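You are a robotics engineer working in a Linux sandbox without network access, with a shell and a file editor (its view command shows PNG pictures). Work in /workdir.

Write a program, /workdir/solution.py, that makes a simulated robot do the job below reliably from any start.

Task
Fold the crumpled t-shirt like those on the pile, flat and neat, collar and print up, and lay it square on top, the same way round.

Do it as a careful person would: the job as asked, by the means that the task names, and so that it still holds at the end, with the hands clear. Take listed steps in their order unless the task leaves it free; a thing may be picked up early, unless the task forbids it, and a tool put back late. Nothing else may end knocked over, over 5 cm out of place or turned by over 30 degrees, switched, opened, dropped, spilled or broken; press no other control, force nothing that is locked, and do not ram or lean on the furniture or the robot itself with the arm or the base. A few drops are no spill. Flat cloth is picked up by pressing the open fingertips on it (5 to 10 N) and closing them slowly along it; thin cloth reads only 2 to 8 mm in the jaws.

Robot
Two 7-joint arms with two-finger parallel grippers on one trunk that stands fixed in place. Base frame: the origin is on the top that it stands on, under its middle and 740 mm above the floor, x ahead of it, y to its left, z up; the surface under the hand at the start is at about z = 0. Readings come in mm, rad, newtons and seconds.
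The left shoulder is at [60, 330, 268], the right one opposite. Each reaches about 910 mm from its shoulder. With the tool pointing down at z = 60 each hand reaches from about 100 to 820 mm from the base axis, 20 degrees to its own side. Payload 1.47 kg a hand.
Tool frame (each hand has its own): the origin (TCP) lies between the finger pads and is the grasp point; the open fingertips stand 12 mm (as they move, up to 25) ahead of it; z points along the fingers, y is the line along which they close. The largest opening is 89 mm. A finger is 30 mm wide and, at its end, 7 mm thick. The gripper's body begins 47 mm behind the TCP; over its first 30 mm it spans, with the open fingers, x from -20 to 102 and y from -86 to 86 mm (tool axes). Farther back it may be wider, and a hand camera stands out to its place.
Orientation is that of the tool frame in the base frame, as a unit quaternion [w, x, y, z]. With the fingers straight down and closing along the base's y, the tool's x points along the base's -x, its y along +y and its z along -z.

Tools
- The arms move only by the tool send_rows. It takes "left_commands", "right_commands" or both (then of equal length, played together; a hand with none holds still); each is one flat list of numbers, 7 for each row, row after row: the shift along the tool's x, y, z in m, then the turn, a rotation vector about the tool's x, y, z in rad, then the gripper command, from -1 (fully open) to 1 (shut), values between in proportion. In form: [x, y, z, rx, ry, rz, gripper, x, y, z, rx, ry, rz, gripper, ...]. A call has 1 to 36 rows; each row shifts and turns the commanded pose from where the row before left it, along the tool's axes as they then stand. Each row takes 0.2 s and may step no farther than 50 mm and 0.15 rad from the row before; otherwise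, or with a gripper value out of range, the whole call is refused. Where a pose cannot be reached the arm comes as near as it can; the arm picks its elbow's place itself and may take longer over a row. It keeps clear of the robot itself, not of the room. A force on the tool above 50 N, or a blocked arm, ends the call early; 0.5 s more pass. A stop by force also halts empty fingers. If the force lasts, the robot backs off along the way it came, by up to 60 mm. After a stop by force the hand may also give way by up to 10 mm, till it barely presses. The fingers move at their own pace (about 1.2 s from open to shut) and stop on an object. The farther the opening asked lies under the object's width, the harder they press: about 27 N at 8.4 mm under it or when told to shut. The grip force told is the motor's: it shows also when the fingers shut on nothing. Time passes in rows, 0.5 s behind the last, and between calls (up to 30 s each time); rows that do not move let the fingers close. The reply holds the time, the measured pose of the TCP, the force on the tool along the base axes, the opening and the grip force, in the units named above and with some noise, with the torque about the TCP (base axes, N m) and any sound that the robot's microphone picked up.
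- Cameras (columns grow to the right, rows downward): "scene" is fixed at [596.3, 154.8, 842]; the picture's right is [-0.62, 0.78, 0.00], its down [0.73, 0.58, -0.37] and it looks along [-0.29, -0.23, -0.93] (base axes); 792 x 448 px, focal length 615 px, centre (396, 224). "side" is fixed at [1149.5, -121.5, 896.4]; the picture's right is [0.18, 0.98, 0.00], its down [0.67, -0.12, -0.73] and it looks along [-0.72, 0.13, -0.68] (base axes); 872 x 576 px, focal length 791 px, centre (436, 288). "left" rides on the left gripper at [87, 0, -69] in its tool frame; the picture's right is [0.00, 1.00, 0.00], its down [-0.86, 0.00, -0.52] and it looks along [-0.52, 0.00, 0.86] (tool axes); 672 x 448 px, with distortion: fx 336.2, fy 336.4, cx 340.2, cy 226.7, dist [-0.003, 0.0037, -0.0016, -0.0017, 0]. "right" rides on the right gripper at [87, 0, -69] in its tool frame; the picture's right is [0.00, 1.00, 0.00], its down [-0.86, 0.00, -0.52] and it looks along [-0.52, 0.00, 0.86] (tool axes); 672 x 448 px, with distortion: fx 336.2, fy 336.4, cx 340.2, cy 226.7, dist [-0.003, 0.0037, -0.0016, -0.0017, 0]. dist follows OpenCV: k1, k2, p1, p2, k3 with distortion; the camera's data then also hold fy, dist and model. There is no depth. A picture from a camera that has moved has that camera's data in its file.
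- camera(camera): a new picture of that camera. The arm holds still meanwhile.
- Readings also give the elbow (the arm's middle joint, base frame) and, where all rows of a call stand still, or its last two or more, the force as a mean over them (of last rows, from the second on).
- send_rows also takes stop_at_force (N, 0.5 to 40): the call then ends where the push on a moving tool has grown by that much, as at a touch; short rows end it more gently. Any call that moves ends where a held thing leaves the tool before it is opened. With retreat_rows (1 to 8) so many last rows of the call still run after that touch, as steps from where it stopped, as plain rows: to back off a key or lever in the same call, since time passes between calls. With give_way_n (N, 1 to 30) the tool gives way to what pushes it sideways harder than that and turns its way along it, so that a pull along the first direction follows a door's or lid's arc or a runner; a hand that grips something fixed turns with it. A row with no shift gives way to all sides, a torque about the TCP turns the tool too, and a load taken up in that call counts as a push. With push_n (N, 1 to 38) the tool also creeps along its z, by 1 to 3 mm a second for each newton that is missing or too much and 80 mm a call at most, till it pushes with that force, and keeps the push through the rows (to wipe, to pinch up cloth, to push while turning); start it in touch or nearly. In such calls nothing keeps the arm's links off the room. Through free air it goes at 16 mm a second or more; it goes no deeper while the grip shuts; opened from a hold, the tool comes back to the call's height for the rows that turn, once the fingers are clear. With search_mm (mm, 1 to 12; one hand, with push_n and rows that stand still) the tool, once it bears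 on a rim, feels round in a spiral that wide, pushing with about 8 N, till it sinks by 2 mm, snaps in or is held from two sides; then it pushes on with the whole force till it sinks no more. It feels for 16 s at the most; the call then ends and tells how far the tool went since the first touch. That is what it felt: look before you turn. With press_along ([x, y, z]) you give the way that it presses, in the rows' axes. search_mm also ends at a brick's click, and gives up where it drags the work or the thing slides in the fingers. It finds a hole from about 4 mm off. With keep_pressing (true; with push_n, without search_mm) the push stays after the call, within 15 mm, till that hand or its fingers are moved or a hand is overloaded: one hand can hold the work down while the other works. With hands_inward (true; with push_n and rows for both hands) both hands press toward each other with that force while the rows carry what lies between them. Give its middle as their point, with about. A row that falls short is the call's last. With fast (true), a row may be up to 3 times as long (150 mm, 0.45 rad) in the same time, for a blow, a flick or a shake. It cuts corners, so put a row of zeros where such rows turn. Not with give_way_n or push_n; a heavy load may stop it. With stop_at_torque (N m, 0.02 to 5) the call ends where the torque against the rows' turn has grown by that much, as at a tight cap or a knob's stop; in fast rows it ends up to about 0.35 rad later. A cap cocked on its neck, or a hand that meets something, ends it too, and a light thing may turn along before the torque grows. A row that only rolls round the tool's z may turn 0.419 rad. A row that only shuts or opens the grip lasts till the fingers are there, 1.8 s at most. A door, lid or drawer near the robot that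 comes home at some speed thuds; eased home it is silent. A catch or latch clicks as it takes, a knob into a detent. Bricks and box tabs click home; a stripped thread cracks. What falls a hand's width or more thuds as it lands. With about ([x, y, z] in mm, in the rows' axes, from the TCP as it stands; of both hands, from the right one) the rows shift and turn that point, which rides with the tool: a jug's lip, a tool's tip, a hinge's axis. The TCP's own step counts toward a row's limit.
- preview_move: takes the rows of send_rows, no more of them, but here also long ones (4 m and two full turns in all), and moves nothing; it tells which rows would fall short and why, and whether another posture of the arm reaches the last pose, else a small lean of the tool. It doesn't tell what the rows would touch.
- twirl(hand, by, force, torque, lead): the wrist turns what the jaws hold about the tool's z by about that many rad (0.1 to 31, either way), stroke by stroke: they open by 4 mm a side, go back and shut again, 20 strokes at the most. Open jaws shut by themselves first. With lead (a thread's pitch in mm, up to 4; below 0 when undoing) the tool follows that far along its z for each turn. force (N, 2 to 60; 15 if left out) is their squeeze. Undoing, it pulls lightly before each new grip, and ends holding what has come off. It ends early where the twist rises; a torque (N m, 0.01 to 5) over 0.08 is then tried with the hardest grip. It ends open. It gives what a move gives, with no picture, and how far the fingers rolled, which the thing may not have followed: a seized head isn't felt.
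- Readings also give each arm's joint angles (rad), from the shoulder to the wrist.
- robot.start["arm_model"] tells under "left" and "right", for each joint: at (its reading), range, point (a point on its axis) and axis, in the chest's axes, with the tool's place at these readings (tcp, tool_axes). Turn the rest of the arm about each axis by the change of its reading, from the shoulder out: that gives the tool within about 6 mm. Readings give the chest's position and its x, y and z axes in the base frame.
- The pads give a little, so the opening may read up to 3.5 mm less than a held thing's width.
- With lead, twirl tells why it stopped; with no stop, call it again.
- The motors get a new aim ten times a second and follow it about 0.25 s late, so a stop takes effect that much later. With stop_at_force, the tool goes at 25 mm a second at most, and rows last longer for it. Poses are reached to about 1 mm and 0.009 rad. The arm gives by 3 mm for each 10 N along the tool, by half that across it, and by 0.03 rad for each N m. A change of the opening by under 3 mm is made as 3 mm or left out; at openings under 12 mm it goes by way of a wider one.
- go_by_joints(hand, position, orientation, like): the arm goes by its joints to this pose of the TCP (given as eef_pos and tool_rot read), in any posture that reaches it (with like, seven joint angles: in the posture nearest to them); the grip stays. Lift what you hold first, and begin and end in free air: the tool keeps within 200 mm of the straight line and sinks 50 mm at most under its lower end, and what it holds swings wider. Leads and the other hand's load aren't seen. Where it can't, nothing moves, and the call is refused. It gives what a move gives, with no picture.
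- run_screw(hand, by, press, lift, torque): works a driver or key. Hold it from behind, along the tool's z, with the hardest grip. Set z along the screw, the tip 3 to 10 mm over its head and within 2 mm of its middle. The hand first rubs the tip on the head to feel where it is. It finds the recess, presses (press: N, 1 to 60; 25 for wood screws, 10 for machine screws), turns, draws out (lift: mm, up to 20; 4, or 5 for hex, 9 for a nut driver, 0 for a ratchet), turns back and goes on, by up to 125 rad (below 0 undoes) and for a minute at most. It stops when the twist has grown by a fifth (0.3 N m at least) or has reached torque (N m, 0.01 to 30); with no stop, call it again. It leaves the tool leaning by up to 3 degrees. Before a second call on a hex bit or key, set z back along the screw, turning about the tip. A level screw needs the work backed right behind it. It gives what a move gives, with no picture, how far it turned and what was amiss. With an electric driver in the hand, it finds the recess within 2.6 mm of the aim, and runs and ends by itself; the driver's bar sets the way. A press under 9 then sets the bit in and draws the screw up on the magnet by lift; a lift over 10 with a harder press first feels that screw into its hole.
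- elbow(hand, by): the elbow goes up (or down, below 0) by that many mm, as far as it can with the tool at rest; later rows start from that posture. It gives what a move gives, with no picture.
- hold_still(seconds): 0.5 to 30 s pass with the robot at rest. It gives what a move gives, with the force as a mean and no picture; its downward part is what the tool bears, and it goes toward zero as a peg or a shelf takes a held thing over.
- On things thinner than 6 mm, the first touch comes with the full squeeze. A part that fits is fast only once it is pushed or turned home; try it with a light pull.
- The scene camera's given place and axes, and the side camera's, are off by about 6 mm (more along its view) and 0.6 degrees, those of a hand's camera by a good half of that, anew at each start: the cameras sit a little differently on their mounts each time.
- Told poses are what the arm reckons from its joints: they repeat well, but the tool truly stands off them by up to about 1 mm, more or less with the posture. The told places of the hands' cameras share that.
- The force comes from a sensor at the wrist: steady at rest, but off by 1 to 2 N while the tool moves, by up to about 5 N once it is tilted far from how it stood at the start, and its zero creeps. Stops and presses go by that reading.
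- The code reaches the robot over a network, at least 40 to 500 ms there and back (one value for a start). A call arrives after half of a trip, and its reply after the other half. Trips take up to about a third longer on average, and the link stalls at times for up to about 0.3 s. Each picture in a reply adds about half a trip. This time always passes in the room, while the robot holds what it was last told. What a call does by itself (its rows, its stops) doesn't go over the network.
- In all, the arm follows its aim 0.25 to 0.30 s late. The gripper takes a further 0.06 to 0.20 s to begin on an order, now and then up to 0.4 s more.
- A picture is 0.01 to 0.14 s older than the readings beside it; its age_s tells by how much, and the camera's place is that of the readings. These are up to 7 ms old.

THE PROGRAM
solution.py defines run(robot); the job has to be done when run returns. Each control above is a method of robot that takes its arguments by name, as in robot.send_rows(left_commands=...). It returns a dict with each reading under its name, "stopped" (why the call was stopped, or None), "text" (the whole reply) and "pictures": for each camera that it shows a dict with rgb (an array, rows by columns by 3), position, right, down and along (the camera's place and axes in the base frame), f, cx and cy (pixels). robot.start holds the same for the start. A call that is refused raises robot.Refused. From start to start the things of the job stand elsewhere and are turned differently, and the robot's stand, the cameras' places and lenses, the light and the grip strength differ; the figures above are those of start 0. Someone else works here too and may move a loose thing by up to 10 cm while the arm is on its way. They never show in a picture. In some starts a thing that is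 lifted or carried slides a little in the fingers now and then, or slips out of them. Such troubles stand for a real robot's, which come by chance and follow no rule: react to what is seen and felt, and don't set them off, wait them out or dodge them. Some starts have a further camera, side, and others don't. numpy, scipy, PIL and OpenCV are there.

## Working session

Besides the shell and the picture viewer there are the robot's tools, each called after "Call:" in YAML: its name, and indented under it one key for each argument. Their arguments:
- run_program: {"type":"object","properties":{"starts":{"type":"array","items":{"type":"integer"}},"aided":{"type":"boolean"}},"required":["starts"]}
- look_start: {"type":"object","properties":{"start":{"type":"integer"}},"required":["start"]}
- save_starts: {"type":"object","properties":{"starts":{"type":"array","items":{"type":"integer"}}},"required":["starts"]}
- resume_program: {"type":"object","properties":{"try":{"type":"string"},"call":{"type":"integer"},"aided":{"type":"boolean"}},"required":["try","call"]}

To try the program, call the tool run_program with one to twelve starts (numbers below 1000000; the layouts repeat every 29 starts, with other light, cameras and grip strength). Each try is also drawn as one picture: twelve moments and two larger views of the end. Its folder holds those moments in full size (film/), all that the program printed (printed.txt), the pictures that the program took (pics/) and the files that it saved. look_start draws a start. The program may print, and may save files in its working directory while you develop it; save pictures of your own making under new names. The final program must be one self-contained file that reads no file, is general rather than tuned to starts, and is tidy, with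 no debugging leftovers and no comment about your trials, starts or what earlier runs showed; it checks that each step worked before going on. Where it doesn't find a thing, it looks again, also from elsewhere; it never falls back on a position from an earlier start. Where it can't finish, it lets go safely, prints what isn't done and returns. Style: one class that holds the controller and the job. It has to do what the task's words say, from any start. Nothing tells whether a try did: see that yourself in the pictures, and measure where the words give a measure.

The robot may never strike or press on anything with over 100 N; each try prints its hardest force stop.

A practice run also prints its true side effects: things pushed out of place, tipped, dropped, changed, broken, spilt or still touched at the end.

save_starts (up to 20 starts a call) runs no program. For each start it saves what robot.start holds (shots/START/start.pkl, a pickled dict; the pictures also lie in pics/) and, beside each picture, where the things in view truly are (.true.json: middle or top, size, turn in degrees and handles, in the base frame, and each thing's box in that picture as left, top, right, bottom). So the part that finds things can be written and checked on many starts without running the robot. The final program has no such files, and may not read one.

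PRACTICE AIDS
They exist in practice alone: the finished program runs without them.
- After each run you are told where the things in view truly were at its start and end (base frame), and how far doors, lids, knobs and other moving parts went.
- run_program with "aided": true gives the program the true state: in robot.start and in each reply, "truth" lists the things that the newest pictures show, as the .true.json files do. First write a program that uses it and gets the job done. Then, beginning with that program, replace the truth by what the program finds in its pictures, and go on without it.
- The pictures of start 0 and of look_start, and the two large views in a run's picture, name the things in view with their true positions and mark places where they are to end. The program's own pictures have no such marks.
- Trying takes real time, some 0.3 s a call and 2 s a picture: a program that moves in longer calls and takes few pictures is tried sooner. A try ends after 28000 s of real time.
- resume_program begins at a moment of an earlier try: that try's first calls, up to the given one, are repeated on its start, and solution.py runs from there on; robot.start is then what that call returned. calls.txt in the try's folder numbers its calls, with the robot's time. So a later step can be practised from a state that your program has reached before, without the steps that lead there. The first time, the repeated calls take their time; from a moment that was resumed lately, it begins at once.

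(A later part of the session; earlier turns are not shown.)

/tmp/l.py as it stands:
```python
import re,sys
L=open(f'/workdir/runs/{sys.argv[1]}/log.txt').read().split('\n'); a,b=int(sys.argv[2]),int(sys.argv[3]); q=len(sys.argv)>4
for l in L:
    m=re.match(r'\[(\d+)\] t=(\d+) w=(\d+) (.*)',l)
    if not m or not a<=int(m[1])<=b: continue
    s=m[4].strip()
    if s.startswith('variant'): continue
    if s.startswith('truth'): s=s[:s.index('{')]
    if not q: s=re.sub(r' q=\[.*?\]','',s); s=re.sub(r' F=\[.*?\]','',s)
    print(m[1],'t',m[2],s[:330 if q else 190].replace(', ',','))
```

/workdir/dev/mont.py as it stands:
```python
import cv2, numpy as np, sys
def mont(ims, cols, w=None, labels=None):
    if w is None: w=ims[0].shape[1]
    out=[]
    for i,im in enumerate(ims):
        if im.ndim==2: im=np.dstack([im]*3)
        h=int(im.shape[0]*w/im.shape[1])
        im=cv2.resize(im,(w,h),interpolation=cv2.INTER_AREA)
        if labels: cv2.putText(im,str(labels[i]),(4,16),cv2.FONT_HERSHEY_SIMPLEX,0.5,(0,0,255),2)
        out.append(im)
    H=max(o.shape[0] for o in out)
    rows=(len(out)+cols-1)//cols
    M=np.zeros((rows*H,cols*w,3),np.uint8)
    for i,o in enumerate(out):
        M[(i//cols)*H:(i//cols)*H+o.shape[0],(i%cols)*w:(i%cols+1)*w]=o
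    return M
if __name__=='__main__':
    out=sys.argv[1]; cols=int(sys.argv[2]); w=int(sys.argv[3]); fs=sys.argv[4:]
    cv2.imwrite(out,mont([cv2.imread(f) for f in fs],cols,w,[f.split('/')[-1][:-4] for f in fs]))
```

```bash
cd /workdir; python3 /tmp/h.py 022 | cut -c1-170; ls runs | tail -40
```

```text
runs/022_start13/log.txt
   [7] t=12 w=21 ===== take_lobe
   [11] t=21 pinch l 576,7 S2:37/H1:88
   [13] t=30 w=165 ===== take_lowest
   [17] t=43 pinch r 367,-44 S3:25/H0:38
   [21] t=62 w=721 ===== take_below
   [23] t=64   HANG l S2:37/N:342 w=3.2 r S3:17/H0:46 w=5.6 span 645 z 564 215 568 591 446
   [29] t=76 pinch r 492,-101 H1:34/N:168
   [33] t=96 w=1382 ===== take_below
   [35] t=99   HANG l S2:38/N:333 w=3.2 r H1:120/H0:378 w=2.3 span 465 z 200 465 570 1 245
   [41] t=111 pinch r 472,-41 S3:21/H0:250
   [45] t=133 w=1896 ===== take_below
   [47] t=135   HANG l S2:37/N:340 w=3.2 r S3:16/N:340 w=6.0 span 605 z 132 81 569 579 421
   [59] t=156 pinch r 359,-326 H0:44/S3:199 l 391,102 H1:44/N:276
   [65] t=178   HANG l H1:29/H0:409 w=3.6 r H0:26/H1:406 w=3.6 span 408 z 701 683 198 201 89
   [68] t=182 PRINTS []
   [68] t=182 w=2532 FAILED the shirt doesn't come to lie with its print up
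   [69] t=182 w=2541 ===== recover
   [72] t=189 w=2623 ===== take_lowest
   [76] t=202 pinch l 300,-44 S2:36/N:62
   [80] t=218 w=2998 ===== take_below
   [82] t=220   HANG l S2:32/N:337 w=3.6 r H0:30/H1:428 w=3.2 span 717 z 475 183 488 48 186
   [88] t=232 pinch l 388,-119 S3:38/H1:110
   [92] t=250 w=3395 ===== take_below
   [94] t=252   HANG l S3:35/N:341 w=4.0 r H0:28/H1:341 w=3.2 span 485 z 563 238 1 584 236
   [100] t=264 pinch r 474,62 S2:33/N:309
   [104] t=282 w=3735 ===== take_below
   [106] t=285   HANG l S3:35/N:353 w=4.0 r S2:29/N:345 w=4.4 span 641 z 83 81 570 586 439
   [118] t=306 pinch r 321,-236 H1:47/S2:263 l 407,192 H0:41/S3:174
   [124] t=331   HANG l H0:31/H1:444 w=3.6 r H1:30/H0:420 w=3.6 span 420 z 695 682 190 183 80
   [127] t=335 PRINTS [[(443, -2), '0.6deg']]
   [130] t=343 w=4207 ===== halve
runs/022_start30/log.txt
   [4] t=8 w=13 ===== take_lobe
   [8] t=14 pinch r 225,-83 S2:30/H1:92
   [10] t=22 w=131 ===== slide_pile
   [21] t=47 w=495 ===== take_lowest
   [25] t=58 pinch l 343,121 H0:39/S3:147
   [29] t=75 w=927 ===== take_below
   [31] t=78   HANG l H0:32/H1:389 w=5.6 r S2:19/N:325 w=4.0 span 691 z 508 208 481 72 195
   [37] t=88 pinch l 319,376 H0:37/S3:101
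   [41] t=104 w=1407 ===== take_below
   [43] t=107   HANG l H0:43/H1:358 w=6.8 r S2:18/N:325 w=4.0 span 676 z 493 228 483 88 198
   [55] t=124 pinch l 316,344 S3:50/H0:74 r 239,-93 N:44/S2:133
   [63] t=158 w=2320 FAILED the hands don't hold the hem
   [64] t=158 w=2322 ===== recover
   [67] t=162 w=2397 ===== take_lowest
   [71] t=173 pinch l 270,-21 H0:18/S3:100
   [75] t=190 w=2775 ===== take_below
   [77] t=192   HANG l H0:45/H1:281 w=3.6 r S2:152/N:170 w=4.8 span 585 z 531 350 423 212 451
   [83] t=202 pinch l 373,-3 S3:80/N:85
   [90] t=229 w=3328 ===== take_below
   [92] t=231   HANG l N:162/S3:200 w=4.0 r S2:157/N:168 w=4.8 span 272 z 99 91 424 389 482
   [98] t=241 pinch l 226,88 H1:33/S3:210
   [102] t=266 w=3677 ===== take_below
   [104] t=268   HANG l H0:227/H1:240 w=2.0 r S2:157/N:171 w=4.8 span 521 z 353 357 426 320 430
   [110] t=279 pinch l 335,199 H1:102/S3:126
   [114] t=300 w=4035 ===== take_below
   [116] t=302   HANG l H1:151/H0:281 w=2.8 r N:145/S2:153 w=4.8 span 535 z 309 446 424 178 456
   [122] t=312 pinch r 358,-2 S3:13/N:74
   [126] t=326 w=4287 ===== take_below
   [128] t=328   HANG l H1:150/H0:290 w=2.8 r S2:78/N:171 w=7.6 span 383 z 287 433 505 150 438
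   [134] t=338 pinch r 356,200 H0:86/H1:189
runs/022_start35/log.txt
   [4] t=8 w=15 ===== take_lobe
   [8] t=15 pinch r 375,49 S2:33/H1:85
   [10] t=24 w=128 ===== take_lowest
   [14] t=38 pinch l 441,-51 H0:38/S3:135
   [18] t=57 w=670 ===== take_below
   [20] t=60   HANG l H0:29/H1:384 w=6.0 r S2:46/N:328 w=4.0 span 680 z 484 212 479 59 190
   [26] t=73 pinch l 406,147 S3:30/H1:113
   [30] t=90 w=1237 ===== take_below
   [32] t=93   HANG l S3:23/N:346 w=3.6 r S2:45/N:347 w=4.0 span 623 z 79 126 571 575 425
   [44] t=114 pinch r 348,-161 H1:30/S2:120 l 287,256 H0:44/S3:237
   [51] t=150   HANG l H0:33/H1:404 w=3.2 r H1:28/H0:429 w=3.6 span 411 z 683 690 192 175 74
   [54] t=155 PRINTS [[(479, 112), '-16.0deg']]
   [57] t=163 w=2151 ===== halve
   [69] t=199 w=2589 ===== draw_pile
   [79] t=220 w=2630 ===== tuck
   [92] t=257 w=3101 ===== inspect
   [96] t=266 w=3116 ===== return_pile
   [96] t=266 w=3116 ===== slide_pile
runs/022_start36/log.txt
   [4] t=8 w=15 ===== take_lobe
   [8] t=18 pinch r 246,-9 S2:34/H1:86
   [10] t=26 w=144 ===== slide_pile
   [21] t=54 w=535 ===== take_lowest
   [25] t=67 pinch l 430,55 H0:34/S3:165
   [29] t=87 w=1044 ===== take_below
   [31] t=90   HANG l H0:39/H1:416 w=5.9 r S2:36/N:329 w=4.3 span 700 z 500 193 492 64 191
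   [37] t=103 pinch l 370,206 S3:28/H1:106
   [44] t=134 w=1808 ===== take_below
   [46] t=136   HANG l H0:213/H1:343 w=2.3 r S2:36/N:324 w=4.3 span 538 z 373 264 582 170 287
   [52] t=149 pinch r 334,216 S3:60/H1:153
   [56] t=170 w=2362 ===== take_below
   [58] t=173   HANG l H0:214/S3:307 w=2.3 r S3:68/N:235 w=3.6 span 306 z 372 229 85 536 342
   [64] t=186 pinch r 280,112 S2:67/S3:155
   [68] t=204 w=2811 ===== take_below
   [70] t=206   HANG l H0:210/H1:340 w=2.3 r H1:193/H0:320 w=4.3 span 414 z 417 420 210 224 164
   [76] t=220 pinch l 355,8 S2:76/N:109
   [80] t=242 w=3364 ===== take_below
   [82] t=244   HANG l S2:79/N:104 w=5.9 r H1:175/H0:282 w=4.3 span 390 z 375 544 518 278 472
   [88] t=258 pinch l 414,190 S3:39/S2:41
   [92] t=275 w=3760 ===== take_below
   [94] t=278   HANG l S3:31/S2:39 w=4.0 r H1:178/H0:281 w=4.3 span 434 z 357 527 576 565 312
   [100] t=291 pinch r 423,79 H1:102/H0:115
   [104] t=309 w=4132 ===== take_below
   [106] t=311   HANG l S3:30/S2:45 w=3.6 r H1:89/H0:189 w=3.2 span 370 z 417 547 579 565 325
   [112] t=325 pinch r 358,24 H0:73/H1:131
   [114] t=335 w=4317 ===== recover
   [118] t=346 w=4408 ===== take_lowest
runs/022_start40/log.txt
   [4] t=8 w=15 ===== take_lobe
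   [8] t=16 pinch r 441,51 S2:33/H1:88
   [10] t=24 w=127 ===== take_lowest
   [14] t=38 pinch l 420,33 H0:35/S3:157
   [18] t=56 w=625 ===== take_below
   [20] t=59   HANG l H0:29/H1:394 w=4.4 r S2:24/N:319 w=4.4 span 702 z 499 212 480 58 198
   [26] t=71 pinch l 392,196 S3:34/H1:106
   [30] t=93 w=1274 ===== take_below
   [32] t=95   HANG l S3:31/N:368 w=4.0 r S2:24/N:336 w=4.4 span 642 z 71 127 570 574 433
   [44] t=117 pinch r 341,-158 H1:24/S2:139 l 278,268 H0:45/S3:275
   [51] t=150   HANG l H0:45/H1:400 w=2.9 r H1:26/H0:421 w=4.0 span 402 z 672 687 188 165 65
   [54] t=155 PRINTS [[(410, 130), '-11.4deg']]
   [57] t=164 w=2195 ===== halve
   [69] t=199 w=2628 ===== draw_pile
   [86] t=240 w=2698 ===== tuck
   [99] t=284 w=3279 ===== inspect
   [102] t=292 w=3290 FAILED the shirt doesn't lie square on the pile
   [103] t=292 w=3292 ===== recover
   [109] t=301 w=3307 ===== take_lobe
   [118] t=313 w=3330 ===== take_back
   [122] t=322 pinch r 390,256 H0:55/N:102
   [131] t=351 w=3420 FAILED a pinch stays empty
       self.log("FAILED", e if isinstance(e, RuntimeError) else traceback.format_exc()); self.snap("failed")
runs/022_start43/log.txt
   [4] t=7 w=13 ===== take_lobe
   [8] t=13 pinch r 417,-210 S2:36/H1:86
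   [10] t=22 w=119 ===== take_lowest
   [14] t=34 pinch l 446,-80 H0:38/S3:107
   [18] t=53 w=651 ===== take_below
   [20] t=56   HANG l H0:33/H1:405 w=4.7 r S2:37/N:320 w=3.9 span 690 z 486 202 469 54 194
   [26] t=68 pinch l 370,9 S3:34/H1:107
   [30] t=88 w=1269 ===== take_below
   [32] t=90   HANG l S3:28/N:349 w=4.7 r S2:38/N:332 w=3.9 span 609 z 85 123 562 582 423
   [44] t=110 pinch r 395,-265 H1:21/S2:159 l 323,163 H0:44/S3:285
   [50] t=130   HANG l H0:24/H1:418 w=3.5 r H1:33/H0:402 w=4.7 span 415 z 700 692 188 174 70
   [53] t=134 PRINTS [[(465, -14), '-2.3deg']]
   [56] t=141 w=1945 ===== halve
   [68] t=170 w=2330 ===== draw_pile
   [85] t=205 w=2384 ===== tuck
   [98] t=240 w=2885 ===== inspect
   [102] t=250 w=2898 ===== return_pile
   [102] t=250 w=2898 ===== slide_pile
runs/022_start47/log.txt
   [4] t=8 w=14 ===== take_lobe
   [8] t=18 pinch r 258,-256 S3:47/H0:52
   [10] t=33 w=242 ===== take_lowest
   [14] t=48 pinch l 252,-163 S2:20/H1:53
   [18] t=65 w=821 ===== take_below
   [20] t=68   HANG l S2:22/H1:51 w=6.5 r S3:107/N:375 w=3.6 span 537 z 221 529 568 557 371
   [26] t=81 pinch l 436,37 H0:47/N:86
   [30] t=101 w=1487 ===== take_below
   [32] t=104   HANG l S3:218/N:222 w=2.4 r S3:108/N:335 w=3.6 span 323 z 158 119 262 563 366
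   [38] t=117 pinch l 316,157 H1:70/S2:171
   [42] t=141 w=1995 ===== take_below
   [44] t=145   HANG l H1:43/H0:252 w=2.9 r S3:107/N:374 w=4.0 span 615 z 439 555 112 532 215
   [56] t=167 pinch l 440,203 S2:39/H1:173 r 120,-97 S3:131/N:142
   [62] t=198   HANG l S2:23/N:366 w=3.6 r S3:64/N:136 w=5.2 span 454 z 237 195 690 673 603
   [65] t=203 PRINTS []
   [65] t=203 w=2862 FAILED the shirt doesn't come to lie with its print up
   [66] t=203 w=2875 ===== recover
   [69] t=211 w=2946 ===== take_lowest
   [73] t=224 pinch l 237,-85 H1:35/S2:120
   [77] t=243 w=3329 ===== take_below
   [79] t=246   HANG l H1:24/H0:406 w=4.0 r S3:132/N:138 w=4.8 span 634 z 230 566 221 463 446
   [85] t=259 pinch l 305,70 S2:20/H0:131
   [89] t=275 w=3684 ===== take_below
   [91] t=278   HANG l S2:16/N:320 w=7.6 r S3:132/N:139 w=4.8 span 413 z 29 163 568 468 486
   [97] t=291 pinch l 204,-83 H0:31/S3:293
   [101] t=314 w=4068 ===== take_below
   [103] t=317   HANG l H0:26/H1:391 w=4.3 r S3:120/N:141 w=4.8 span 489 z 552 187 107 460 439
   [109] t=330 pinch l 316,-161 S2:41/S3:184
   [113] t=351 w=4334 ===== take_below
runs/022_start48/log.txt
   [4] t=7 w=13 ===== take_lobe
   [8] t=13 pinch r 256,-152 S2:33/H1:87
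   [10] t=23 w=147 ===== slide_pile
   [21] t=48 w=508 ===== take_lowest
   [25] t=59 pinch l 369,7 H0:35/S3:116
   [29] t=76 w=973 ===== take_below
   [31] t=79   HANG l H0:35/H1:416 w=4.5 r S2:22/N:315 w=4.0 span 697 z 494 202 480 64 199
   [37] t=89 pinch l 406,123 S3:36/H1:98
   [41] t=104 w=1459 ===== take_below
   [43] t=106   HANG l S3:28/N:340 w=3.5 r S2:22/N:331 w=4.0 span 603 z 88 143 570 579 428
   [55] t=127 pinch r 380,-172 H1:39/S2:105 l 294,244 H0:47/S3:246
   [61] t=149   HANG l H0:32/H1:404 w=3.2 r H1:34/H0:391 w=4.0 span 401 z 697 688 199 175 70
   [64] t=153 PRINTS [[(444, 71), '-17.5deg']]
   [67] t=160 w=2174 ===== halve
   [79] t=192 w=2568 ===== draw_pile
   [89] t=211 w=2608 ===== tuck
   [102] t=244 w=3156 ===== inspect
   [106] t=254 w=3168 ===== return_pile
   [106] t=254 w=3168 ===== slide_pile
runs/022_start49/log.txt
   [4] t=7 w=15 ===== take_lobe
   [8] t=14 pinch r 189,-106 S2:34/H1:86
   [10] t=22 w=123 ===== slide_pile
   [21] t=47 w=462 ===== take_lowest
   [25] t=58 pinch l 391,31 H0:36/S3:144
   [29] t=75 w=911 ===== take_below
   [31] t=78   HANG l H0:42/H1:397 w=6.1 r S2:38/N:320 w=3.7 span 697 z 484 216 476 65 194
   [37] t=88 pinch l 391,186 S3:24/H1:120
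   [41] t=104 w=1451 ===== take_below
   [43] t=106   HANG l S3:18/N:333 w=3.7 r S2:39/N:340 w=3.7 span 606 z 86 131 567 580 428
   [55] t=125 pinch r 350,-147 H1:38/S2:126 l 277,279 H0:50/S3:259
   [62] t=155   HANG l H0:36/H1:413 w=2.0 r H1:30/H0:429 w=4.1 span 417 z 661 667 194 171 64
   [65] t=159 PRINTS [[(452, 123), '-13.6deg']]
   [68] t=167 w=2297 ===== halve
   [80] t=200 w=2755 ===== draw_pile
   [90] t=223 w=2809 ===== tuck
   [103] t=257 w=3303 ===== inspect
   [106] t=267 w=3314 FAILED the shirt doesn't lie square on the pile
   [107] t=267 w=3316 ===== recover
   [113] t=274 w=3330 ===== take_lobe
   [122] t=284 w=3349 ===== take_back
   [126] t=290 pinch r 310,313 H0:63/H1:113
   [135] t=319 w=3437 FAILED a pinch stays empty
   [137] t=319 w=3440 ===== recover
   [143] t=334 w=3529 ===== take_lobe
   [152] t=344 w=3548 ===== take_back
   [156] t=351 pinch r 310,314 H0:63/H1:112
runs/022_start51/log.txt
   [4] t=8 w=13 ===== take_lobe
   [8] t=14 pinch r 408,-31 S2:34/H1:86
   [10] t=23 w=124 ===== take_lowest
   [14] t=36 pinch l 454,-9 H0:37/S3:165
   [18] t=59 w=760 ===== take_below
   [20] t=62   HANG l H0:23/H1:392 w=6.8 r S2:37/N:321 w=4.3 span 676 z 491 200 479 71 198
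   [32] t=81 pinch l 386,181 S3:36/H1:112 r 300,-270 N:101/S2:139
   [39] t=111   HANG l S3:29/N:373 w=3.6 r N:132/S2:176 w=4.3 span 464 z 192 123 526 690 626
   [42] t=115 PRINTS []
   [42] t=115 w=1619 FAILED the shirt doesn't come to lie with its print up
   [43] t=115 w=1628 ===== recover
   [46] t=122 w=1696 ===== take_lowest
   [50] t=134 pinch l 332,-23 H0:36/S3:121
   [54] t=156 w=2196 ===== take_below
   [56] t=158   HANG l H0:39/H1:409 w=3.6 r N:128/S2:141 w=4.9 span 646 z 577 234 556 286 543
   [62] t=169 pinch l 412,10 S3:65/H1:155
   [66] t=184 w=2748 ===== take_below
   [68] t=186   HANG l S3:45/N:298 w=7.6 r N:133/S2:164 w=4.3 span 393 z 101 24 413 558 501
   [74] t=198 pinch l 233,-35 H1:28/S2:258
   [78] t=216 w=3176 ===== take_below
   [80] t=219   HANG l H1:35/H0:416 w=3.2 r N:136/S2:163 w=4.0 span 512 z 159 551 427 102 446
   [86] t=230 pinch l 322,-128 S3:15/S2:151
   [90] t=253 w=3634 ===== take_below
   [92] t=256   HANG l S3:18/N:367 w=4.0 r S2:90/N:130 w=3.6 span 450 z 68 57 537 573 487
   [104] t=275 pinch r 255,-112 H1:24/N:202 l 269,260 H0:46/S3:175
   [111] t=304   HANG l H0:35/H1:353 w=3.2 r H1:41/H0:361 w=2.9 span 353 z 668 667 195 194 83
   [114] t=308 PRINTS [[(414, 106), '-10.8deg']]
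   [117] t=315 w=4194 ===== halve
   [129] t=348 w=4444 ===== draw_pile
runs/022_start55/log.txt
   [4] t=8 w=14 ===== take_lobe
   [8] t=16 pinch r 608,-145 S2:34/H1:85
   [10] t=24 w=125 ===== take_lowest
   [14] t=39 pinch l 477,-124 S3:37/H0:40
   [18] t=56 w=693 ===== take_below
   [20] t=59   HANG l S3:27/H0:36 w=5.2 r S2:30/N:323 w=4.0 span 625 z 547 487 576 567 523
   [26] t=71 pinch l 541,-26 H1:130/N:131
   [30] t=88 w=1317 ===== take_below
   [32] t=91   HANG l H1:109/N:182 w=3.2 r S2:32/N:268 w=4.0 span 383 z 173 473 572 338 476
   [38] t=104 pinch l 468,-15 N:125/H1:152
   [42] t=124 w=1891 ===== take_below
   [44] t=127   HANG l S2:259/H1:311 w=3.6 r S2:33/N:327 w=4.0 span 270 z 118 267 571 41 265
   [50] t=138 pinch l 247,-91 S3:33/H0:120
   [54] t=156 w=2397 ===== take_below
   [56] t=160   HANG l S3:33/N:299 w=4.0 r S2:35/N:326 w=4.0 span 565 z 84 105 575 581 445
   [68] t=180 pinch r 587,-257 H1:29/S2:172 l 274,30 H0:44/N:254
   [74] t=200   HANG l H0:39/H1:421 w=4.0 r H1:27/H0:403 w=4.0 span 418 z 659 676 215 195 96
   [77] t=205 PRINTS [[(429, -123), '11.7deg']]
   [80] t=213 w=3107 ===== halve
   [92] t=245 w=3391 ===== draw_pile
   [102] t=266 w=3421 ===== tuck
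   [115] t=305 w=3834 ===== inspect
   [119] t=313 w=3848 ===== return_pile
   [119] t=313 w=3848 ===== slide_pile
runs/022_start56/log.txt
   [4] t=7 w=12 ===== take_lobe
   [8] t=14 pinch r 478,-4 S2:35/H1:88
   [10] t=25 w=174 ===== take_lowest
   [14] t=37 pinch l 426,41 H0:37/S3:138
   [18] t=55 w=660 ===== take_below
   [20] t=58   HANG l H0:35/H1:411 w=3.5 r S2:21/N:334 w=4.8 span 708 z 507 201 480 39 182
   [26] t=69 pinch l 447,111 S3:33/H1:114
   [30] t=85 w=1230 ===== take_below
   [32] t=87   HANG l S3:30/N:355 w=3.5 r S2:20/N:337 w=4.5 span 631 z 76 107 568 574 432
   [44] t=108 pinch r 344,-204 H1:35/S2:177 l 332,226 H0:44/S3:302
   [50] t=135   HANG l H0:33/H1:433 w=3.8 r H1:34/H0:432 w=1.9 span 425 z 699 662 165 181 68
   [53] t=139 PRINTS [[(454, 14), '1.2deg']]
   [56] t=147 w=2050 ===== halve
   [68] t=183 w=2577 ===== draw_pile
   [85] t=225 w=2658 ===== tuck
   [98] t=269 w=3272 ===== inspect
   [102] t=276 w=3285 ===== return_pile
   [102] t=276 w=3285 ===== slide_pile
019_start21
019_start23
019_start27
019_start9
020_start0
020_start10
020_start12
020_start14
020_start17
020_start19
020_start2
020_start23
020_start27
020_start5
020_start7
020_start9
021_start1
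021_start11
021_start12
021_start13
021_start14
021_start18
021_start19
021_start20
021_start27
021_start5
021_start7
021_start9
022_start13
022_start30
022_start35
022_start36
022_start40
022_start43
022_start47
022_start48
022_start49
022_start51
022_start55
022_start56
```

```bash
cd /workdir; ls runs/022_start30/v*.jpg runs/022_start36/v*.jpg | head -40; python3 - <<'P'
import cv2,glob,sys
sys.path.insert(0,'dev')
from mont import mont
ims=[];labs=[]
import os
for run,ks in (('022_start30',(25,37)),('022_start36',(25,37)),('022_start55',(14,26)),('022_start13',(17,29)),('022_start43',(14,26)),('022_start48',(25,37))):
    for k in ks:
        f=glob.glob(f'runs/{run}/v{k:03d}*.jpg')[0]
        ims.append(cv2.imread(f)[100:520,100:600]); labs.append(run+' '+os.path.basename(f))
cv2.imwrite('/tmp/a.png',mont(ims,4,500,labs))
P
```

```text
runs/022_start30/v004_survey.jpg
runs/022_start30/v007_take_lobe.jpg
runs/022_start30/v013_slide_pile.jpg
runs/022_start30/v021_slide_pile.jpg
runs/022_start30/v025_take_lowest.jpg
runs/022_start30/v037_take_below.jpg
runs/022_start30/v049_take_below.jpg
runs/022_start30/v055_take_below.jpg
runs/022_start30/v071_take_lowest.jpg
runs/022_start30/v083_take_below.jpg
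runs/022_start30/v098_take_below.jpg
runs/022_start30/v110_take_below.jpg
runs/022_start30/v122_take_below.jpg
runs/022_start30/v134_take_below.jpg
runs/022_start36/v004_survey.jpg
runs/022_start36/v007_take_lobe.jpg
runs/022_start36/v013_slide_pile.jpg
runs/022_start36/v021_slide_pile.jpg
runs/022_start36/v025_take_lowest.jpg
runs/022_start36/v037_take_below.jpg
runs/022_start36/v052_take_below.jpg
runs/022_start36/v064_take_below.jpg
runs/022_start36/v076_take_below.jpg
runs/022_start36/v088_take_below.jpg
runs/022_start36/v100_take_below.jpg
runs/022_start36/v112_take_below.jpg
```

View /tmp/a.png

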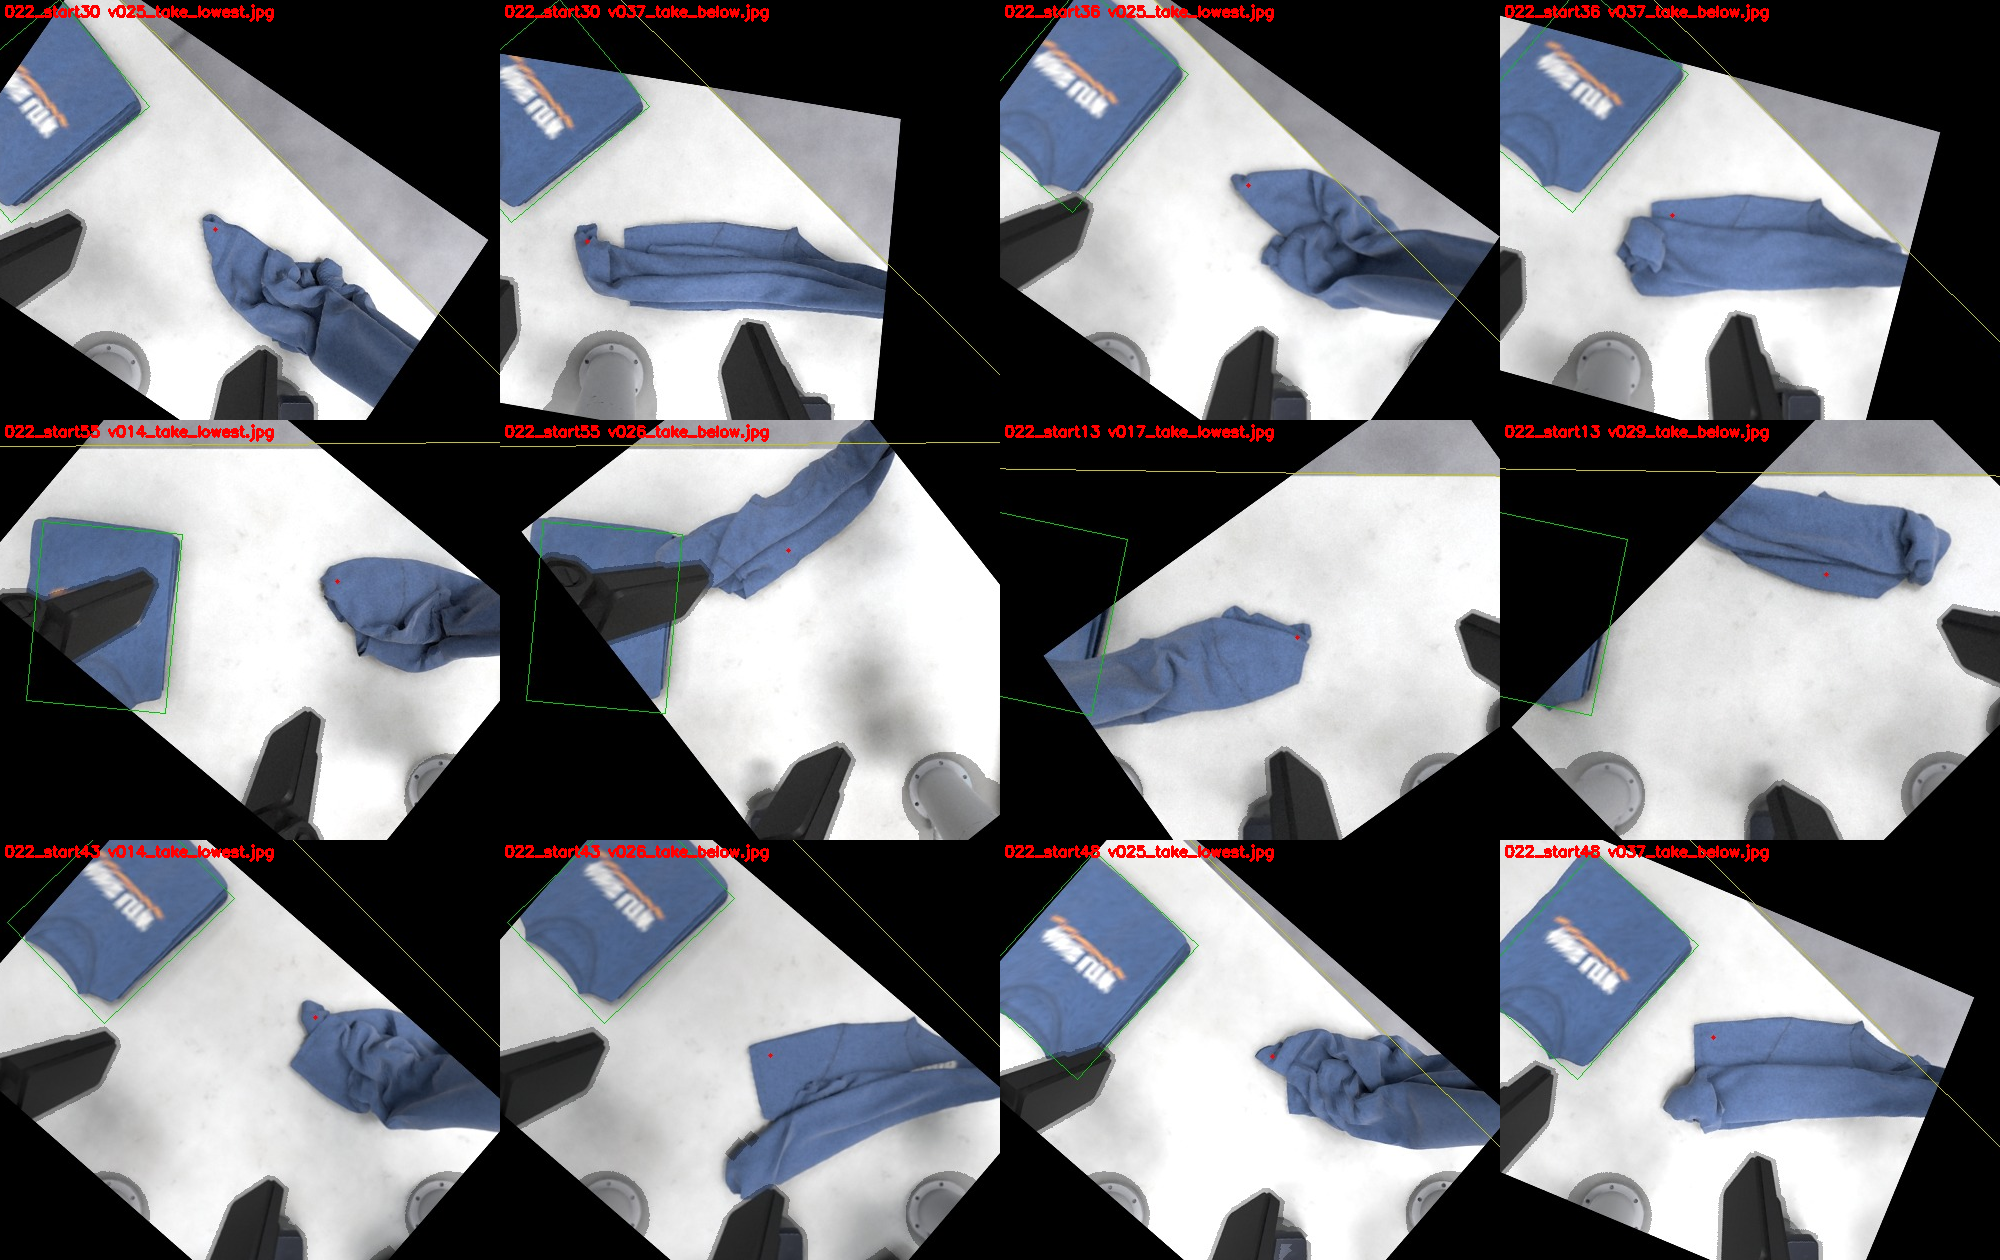

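```bash
cd /workdir; for r in 30:29:41 36:29:44 48:29:38 43:18:27 49:29:38 56:18:27 40:18:27 35:18:27; do IFS=: read s a b <<< $r; echo == $s; python3 /tmp/l.py 022_start$s $a $b | grep -v SIDE | cut -c1-150; done
```

```text
== 30
29 t 75 send stopped in row 5 (right hand): the force on the tool changed by as muc |l [301,421,557,-4,0,0] w=5.6 |r [299,-282,558,33,0,0] w=4.4
29 t 75 STRETCH 703.4
29 t 75 ===== take_below
29 t 75 PLAN [1.4,[(402,138),'10.0deg']]
29 t 75 PLAN [69.5,[(270,222),'178.0deg']]
30 t 78 send  |l [450,497,490,7,0,0] w=5.6 |r [570,-183,490,43,11,3] w=4.0
31 t 78 truth [[477,498,508],[513,237,208],[559,-195,481],[473,295,72]] [544,-48,195] 
32 t 80 send  |l [173,449,311,7,0,0] w=5.6 |r [294,-231,309,43,0,0] w=4.0
32 t 80 NOOK [317.0,347.7,120.0,3.9,0.0,0.0]
32 t 80 NOOK [224.4,-179.0,200.0,42.6,0.0,0.0]
33 t 83 send  |l [316,347,120,4,0,0] w=5.2 |r [225,-180,200,43,-1,-1] w=4.0
34 t 84 send  |l [316,347,120,4,0,0] w=60.0 |r [225,-180,200,42,-1,-1] w=4.0
35 t 86 send  |l [316,348,213,4,0,0] w=60.0 |r [225,-180,200,42,-1,-1] w=4.0
36 t 88 send  |l [317,288,400,-9,27,-5] w=88.8 |r [225,-180,200,42,-1,-1] w=4.0
37 t 88 truth [[356,375,2],[264,193,5],[212,-193,195],[345,278,2]] [297,-93,2] 
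37 t 88 END [(319,376),-173.6]
37 t 88 PINCH {'l': (319,376)} [-173.6] {}
38 t 90 send  |l [318,376,18,6,-8,-1] w=42.0 |r [225,-180,200,42,-1,-1] w=4.0
39 t 97 send  |l [320,376,4,6,-8,-1] w=6.8 |r [225,-180,200,42,-1,-1] w=4.0
40 t 101 send  |l [303,352,557,5,0,0] w=6.8 |r [300,-209,560,26,0,0] w=4.0
41 t 104 send stopped in row 4 (left hand): the force on the tool changed by as much |l [304,417,557,5,0,0] w=7.2 |r [299,-273,556,26,0,0] w=4.4
41 t 104 STRETCH 690.1
41 t 104 ===== take_below
41 t 104 PLAN [1.2,[(396,144),'10.0deg']]
41 t 104 PLAN [63.8,[(270,228),'178.0deg']]
== 36
29 t 87 send stopped in row 5 (right hand): the force on the tool changed by as muc |l [298,434,558,-1,0,0] w=6.5 |r [301,-278,558,34,0,0] w=4.3
29 t 87 STRETCH 712.7
29 t 87 ===== take_below
29 t 87 PLAN [3.5,[(432,96),'10.0deg']]
29 t 87 PLAN [45.3,[(270,216),'178.0deg']]
30 t 90 send  |l [481,460,492,9,0,0] w=5.9 |r [601,-230,492,44,14,2] w=4.3
31 t 90 truth [[443,459,500],[548,178,193],[576,-256,492],[497,237,64]] [585,-97,191] 
32 t 94 send  |l [202,411,310,9,0,0] w=5.9 |r [325,-279,309,44,0,0] w=4.3
32 t 94 NOOK [306.5,248.2,120.0,-18.3,0.0,0.0]
32 t 94 NOOK [255.0,-224.7,200.0,28.4,0.0,0.0]
33 t 97 send  |l [307,249,120,-18,0,0] w=5.2 |r [256,-225,201,28,-1,0] w=4.3
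34 t 99 send  |l [307,248,120,-18,0,0] w=59.6 |r [256,-225,201,28,-1,0] w=4.3
35 t 101 send  |l [307,249,213,-18,0,0] w=59.6 |r [256,-225,201,28,-1,0] w=4.3
36 t 103 send  |l [311,263,400,-15,30,-8] w=88.7 |r [256,-225,201,28,-1,0] w=4.3
37 t 103 truth [[262,235,28],[309,119,6],[225,-242,209],[396,217,1]] [350,-152,2] 
37 t 103 END [(370,206),-166.9]
37 t 103 PINCH {'l': (370,206)} [-166.9] {}
38 t 108 send  |l [371,207,16,13,0,0] w=41.6 |r [256,-225,201,28,-1,0] w=4.3
39 t 112 send  |l [373,207,6,13,0,0] w=0.0 |r [256,-225,201,28,-1,0] w=4.3
40 t 115 send  |l [373,207,6,14,0,0] w=41.6 |r [256,-225,201,28,-1,0] w=4.3
41 t 117 send  |l [356,204,12,13,0,0] w=53.6 |r [256,-225,201,28,-1,0] w=4.3
42 t 126 send  |l [358,204,8,13,0,0] w=3.6 |r [256,-225,201,28,-1,0] w=4.3
43 t 131 send  |l [300,312,555,-4,0,0] w=2.3 |r [299,-151,560,37,0,0] w=4.3
44 t 134 send stopped in row 3 (left hand): the force on the tool changed by as much |l [300,355,556,-4,0,0] w=2.3 |r [299,-195,559,37,0,0] w=4.3
44 t 134 STRETCH 550.4
44 t 134 ===== take_below
44 t 134 PLAN [7.3,[(354,78),'-8.0deg']]
44 t 134 PLAN [2.3,[(246,90),'176.0deg']]
== 48
29 t 76 send stopped in row 6 (right hand): the force on the tool changed by as muc |l [300,303,558,-31,0,0] w=4.5 |r [300,-404,556,11,0,0] w=4.5
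29 t 76 STRETCH 707.2
29 t 76 ===== take_below
29 t 76 PLAN [5.5,[(456,36),'10.0deg']]
29 t 76 PLAN [36.8,[(270,156),'178.0deg']]
30 t 79 send  |l [506,398,491,-21,0,0] w=4.5 |r [625,-289,492,21,17,1] w=4.0
31 t 79 truth [[473,410,494],[592,112,202],[609,-299,480],[573,163,64]] [614,-173,199] 
32 t 81 send  |l [228,348,309,-21,0,0] w=4.5 |r [349,-337,309,21,0,0] w=4.0
32 t 81 NOOK [250.8,146.7,120.0,-43.9,0.0,0.0]
32 t 81 NOOK [278.6,-282.5,200.0,12.2,0.0,0.0]
33 t 84 send  |l [251,147,122,-43,0,0] w=4.5 |r [279,-282,201,12,-1,0] w=4.0
34 t 85 send  |l [251,147,121,-44,0,0] w=60.0 |r [279,-282,201,12,-1,0] w=4.0
35 t 87 send  |l [251,147,214,-44,0,0] w=60.0 |r [279,-282,201,12,-1,0] w=4.0
36 t 89 send  |l [339,214,401,-23,29,-12] w=88.8 |r [279,-282,201,12,-1,0] w=4.0
37 t 89 truth [[227,139,12],[342,49,6],[259,-290,196],[439,137,2]] [389,-231,2] 
37 t 89 END [(406,123),-164.8]
37 t 89 PINCH {'l': (406,123)} [-164.8] {}
38 t 92 send  |l [406,122,16,15,0,0] w=41.6 |r [279,-282,201,12,-1,0] w=4.0
== 43
18 t 53 send stopped in row 6 (left hand): the force on the tool changed by as much |l [358,318,557,-24,0,0] w=5.5 |r [361,-381,559,14,0,0] w=3.9
18 t 53 STRETCH 699.2
18 t 53 ===== take_below
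18 t 53 PLAN [0.4,[(426,-78),'20.0deg']]
18 t 53 PLAN [1.1,[(306,66),'-178.0deg']]
19 t 56 send  |l [411,283,490,-4,0,0] w=4.7 |r [647,-365,491,33,20,-2] w=3.9
20 t 56 truth [[382,298,486],[542,30,202],[622,-380,469],[506,71,54]] [611,-251,194] 
21 t 58 send  |l [149,187,310,-4,0,0] w=4.7 |r [383,-459,310,33,0,0] w=3.9
21 t 58 NOOK [139.4,22.3,120.0,-75.5,0.0,0.0]
21 t 58 NOOK [305.5,-419.5,200.0,-20.0,0.0,0.0]
22 t 62 send  |l [138,22,121,-75,0,0] w=4.3 |r [306,-419,201,-20,0,0] w=3.9
23 t 63 send  |l [139,22,121,-75,0,0] w=60.5 |r [306,-419,200,-20,0,0] w=3.9
24 t 66 send  |l [138,22,212,-75,0,0] w=60.5 |r [306,-419,200,-20,0,0] w=3.9
25 t 68 send  |l [302,119,401,-41,23,-20] w=88.9 |r [306,-419,200,-20,0,0] w=3.9
26 t 68 truth [[135,66,2],[306,-77,6],[274,-404,188],[398,28,1]] [405,-347,2] 
26 t 68 FIND_HEM None
26 t 68 END [(370,9),-154.8]
26 t 68 PINCH {'l': (370,9)} [-154.8] {}
27 t 72 send  |l [370,10,15,25,0,0] w=41.7 |r [306,-419,200,-20,0,0] w=3.9
== 49
29 t 75 send stopped in row 6 (left hand): the force on the tool changed by as much |l [302,323,556,-27,0,0] w=6.1 |r [299,-384,556,15,0,0] w=3.7
29 t 75 STRETCH 706.7
29 t 75 ===== take_below
29 t 75 PLAN [3.4,[(438,90),'10.0deg']]
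29 t 75 PLAN [41.8,[(270,216),'178.0deg']]
30 t 78 send  |l [486,451,491,-17,0,0] w=6.1 |r [608,-235,491,25,15,3] w=3.7
31 t 78 truth [[448,468,484],[557,174,216],[575,-247,476],[509,217,65]] [578,-119,194] 
32 t 81 send  |l [210,403,310,-17,0,0] w=6.1 |r [330,-283,310,25,0,0] w=3.7
32 t 81 NOOK [292.8,220.6,120.0,-25.2,0.0,0.0]
32 t 81 NOOK [260.6,-228.3,200.0,26.9,0.0,0.0]
33 t 83 send  |l [294,221,121,-25,0,0] w=6.1 |r [261,-229,200,27,-1,-1] w=3.7
34 t 85 send  |l [293,221,120,-25,0,0] w=59.8 |r [261,-229,201,27,-1,0] w=3.7
35 t 86 send  |l [293,221,213,-25,0,0] w=59.8 |r [261,-229,201,27,-1,0] w=3.7
36 t 88 send  |l [318,256,400,-16,30,-8] w=88.7 |r [261,-229,201,27,-1,0] w=3.7
37 t 88 truth [[249,207,9],[297,111,6],[226,-243,196],[411,199,3]] [370,-171,2] 
37 t 88 END [(391,186),-164.4]
37 t 88 PINCH {'l': (391,186)} [-164.4] {}
38 t 92 send  |l [392,187,15,16,0,0] w=42.2 |r [261,-229,201,27,-1,0] w=3.7
== 56
18 t 55 send stopped in row 5 (left hand): the force on the tool changed by as much |l [361,400,558,-8,0,0] w=3.5 |r [359,-320,558,23,0,0] w=4.8
18 t 55 STRETCH 719.8
18 t 55 ===== take_below
18 t 55 PLAN [0.5,[(462,18),'10.0deg']]
18 t 55 PLAN [0.8,[(282,114),'-178.0deg']]
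19 t 58 send  |l [509,385,490,1,0,0] w=3.5 |r [632,-312,491,33,17,0] w=4.8
20 t 58 truth [[479,377,507],[595,106,201],[620,-325,480],[547,146,39]] [600,-190,182] 
21 t 61 send  |l [233,335,310,1,0,0] w=3.5 |r [355,-359,309,33,0,0] w=4.8
21 t 61 NOOK [236.2,152.1,120.0,-45.2,0.0,0.0]
21 t 61 NOOK [285.5,-305.5,200.0,6.3,0.0,0.0]
22 t 63 send  |l [237,153,120,-45,0,0] w=3.5 |r [287,-307,201,6,0,0] w=4.5
23 t 65 send  |l [237,153,120,-45,0,0] w=60.2 |r [287,-307,201,7,0,0] w=4.5
24 t 67 send  |l [237,153,213,-45,0,0] w=60.2 |r [287,-307,201,7,0,0] w=4.5
25 t 69 send  |l [345,201,400,-24,28,-13] w=89.0 |r [287,-307,201,7,0,0] w=4.5
26 t 69 truth [[202,163,5],[352,49,6],[267,-312,193],[479,118,6]] [388,-246,2] 
26 t 69 END [(447,111),-151.7]
26 t 69 PINCH {'l': (447,111)} [-151.7] {}
27 t 72 send  |l [448,112,16,28,0,0] w=41.6 |r [287,-307,201,7,0,0] w=4.5
== 40
18 t 56 send stopped in row 6 (right hand): the force on the tool changed by as muc |l [323,456,559,2,0,0] w=4.8 |r [319,-258,559,36,0,0] w=4.4
18 t 56 STRETCH 714.2
18 t 56 ===== take_below
18 t 56 PLAN [0.6,[(432,102),'10.0deg']]
18 t 56 PLAN [10.8,[(276,210),'178.0deg']]
19 t 59 send  |l [479,466,490,13,0,0] w=4.4 |r [602,-225,490,46,15,3] w=4.4
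20 t 59 truth [[457,449,499],[556,197,212],[588,-242,480],[517,223,58]] [599,-97,198] 
21 t 63 send  |l [204,419,309,12,0,0] w=4.8 |r [325,-274,310,47,0,0] w=4.4
21 t 63 NOOK [306.5,254.6,120.0,-17.0,0.0,0.0]
21 t 63 NOOK [255.1,-219.3,200.0,29.5,0.0,0.0]
22 t 65 send  |l [307,255,120,-17,0,0] w=4.4 |r [256,-220,201,29,-1,-1] w=4.4
23 t 67 send  |l [307,256,120,-17,0,0] w=60.5 |r [256,-220,201,29,-1,-1] w=4.4
24 t 69 send  |l [308,255,213,-17,0,0] w=60.5 |r [256,-220,201,29,-1,-1] w=4.4
25 t 71 send  |l [313,266,400,-14,30,-7] w=88.9 |r [256,-220,201,29,-1,-1] w=4.4
26 t 71 truth [[276,312,9],[303,139,4],[236,-232,195],[425,203,2]] [357,-158,4] 
26 t 71 END [(392,196),-156.0]
26 t 71 PINCH {'l': (392,196)} [-156.0] {}
27 t 75 send  |l [392,194,15,24,0,0] w=42.5 |r [256,-220,201,29,-1,-1] w=4.4
== 35
18 t 57 send stopped in row 6 (left hand): the force on the tool changed by as much |l [312,397,557,-11,0,0] w=6.4 |r [310,-296,559,31,0,0] w=4.0
18 t 57 STRETCH 692.3
18 t 57 ===== take_below
18 t 57 PLAN [4.2,[(456,36),'10.0deg']]
18 t 57 PLAN [26.2,[(276,168),'178.0deg']]
19 t 60 send  |l [505,390,491,-1,0,0] w=6.0 |r [623,-280,490,41,17,2] w=4.0
20 t 60 truth [[478,397,484],[578,136,212],[590,-310,479],[519,186,59]] [602,-150,190] 
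21 t 64 send  |l [230,342,310,-1,0,0] w=6.0 |r [348,-329,309,41,0,0] w=4.0
21 t 64 NOOK [251.5,162.7,120.0,-41.1,0.0,0.0]
21 t 64 NOOK [277.6,-276.7,200.0,13.8,0.0,0.0]
22 t 67 send  |l [252,163,121,-41,0,0] w=5.2 |r [278,-277,201,14,-1,0] w=3.6
23 t 69 send  |l [252,162,121,-41,0,0] w=59.6 |r [278,-277,201,14,-1,0] w=3.6
24 t 70 send  |l [251,163,213,-41,0,0] w=59.6 |r [278,-277,201,14,-1,0] w=3.6
25 t 73 send  |l [341,211,400,-23,28,-12] w=88.8 |r [278,-277,201,14,-1,0] w=3.6
26 t 73 truth [[206,185,27],[322,72,4],[233,-289,200],[429,166,1]] [375,-206,2] 
26 t 73 FIND_HEM None
26 t 73 END [(406,147),-170.1]
26 t 73 PINCH {'l': (406,147)} [-170.1] {}
27 t 77 send  |l [406,146,15,10,0,0] w=41.6 |r [278,-277,201,14,-1,0] w=3.6
```

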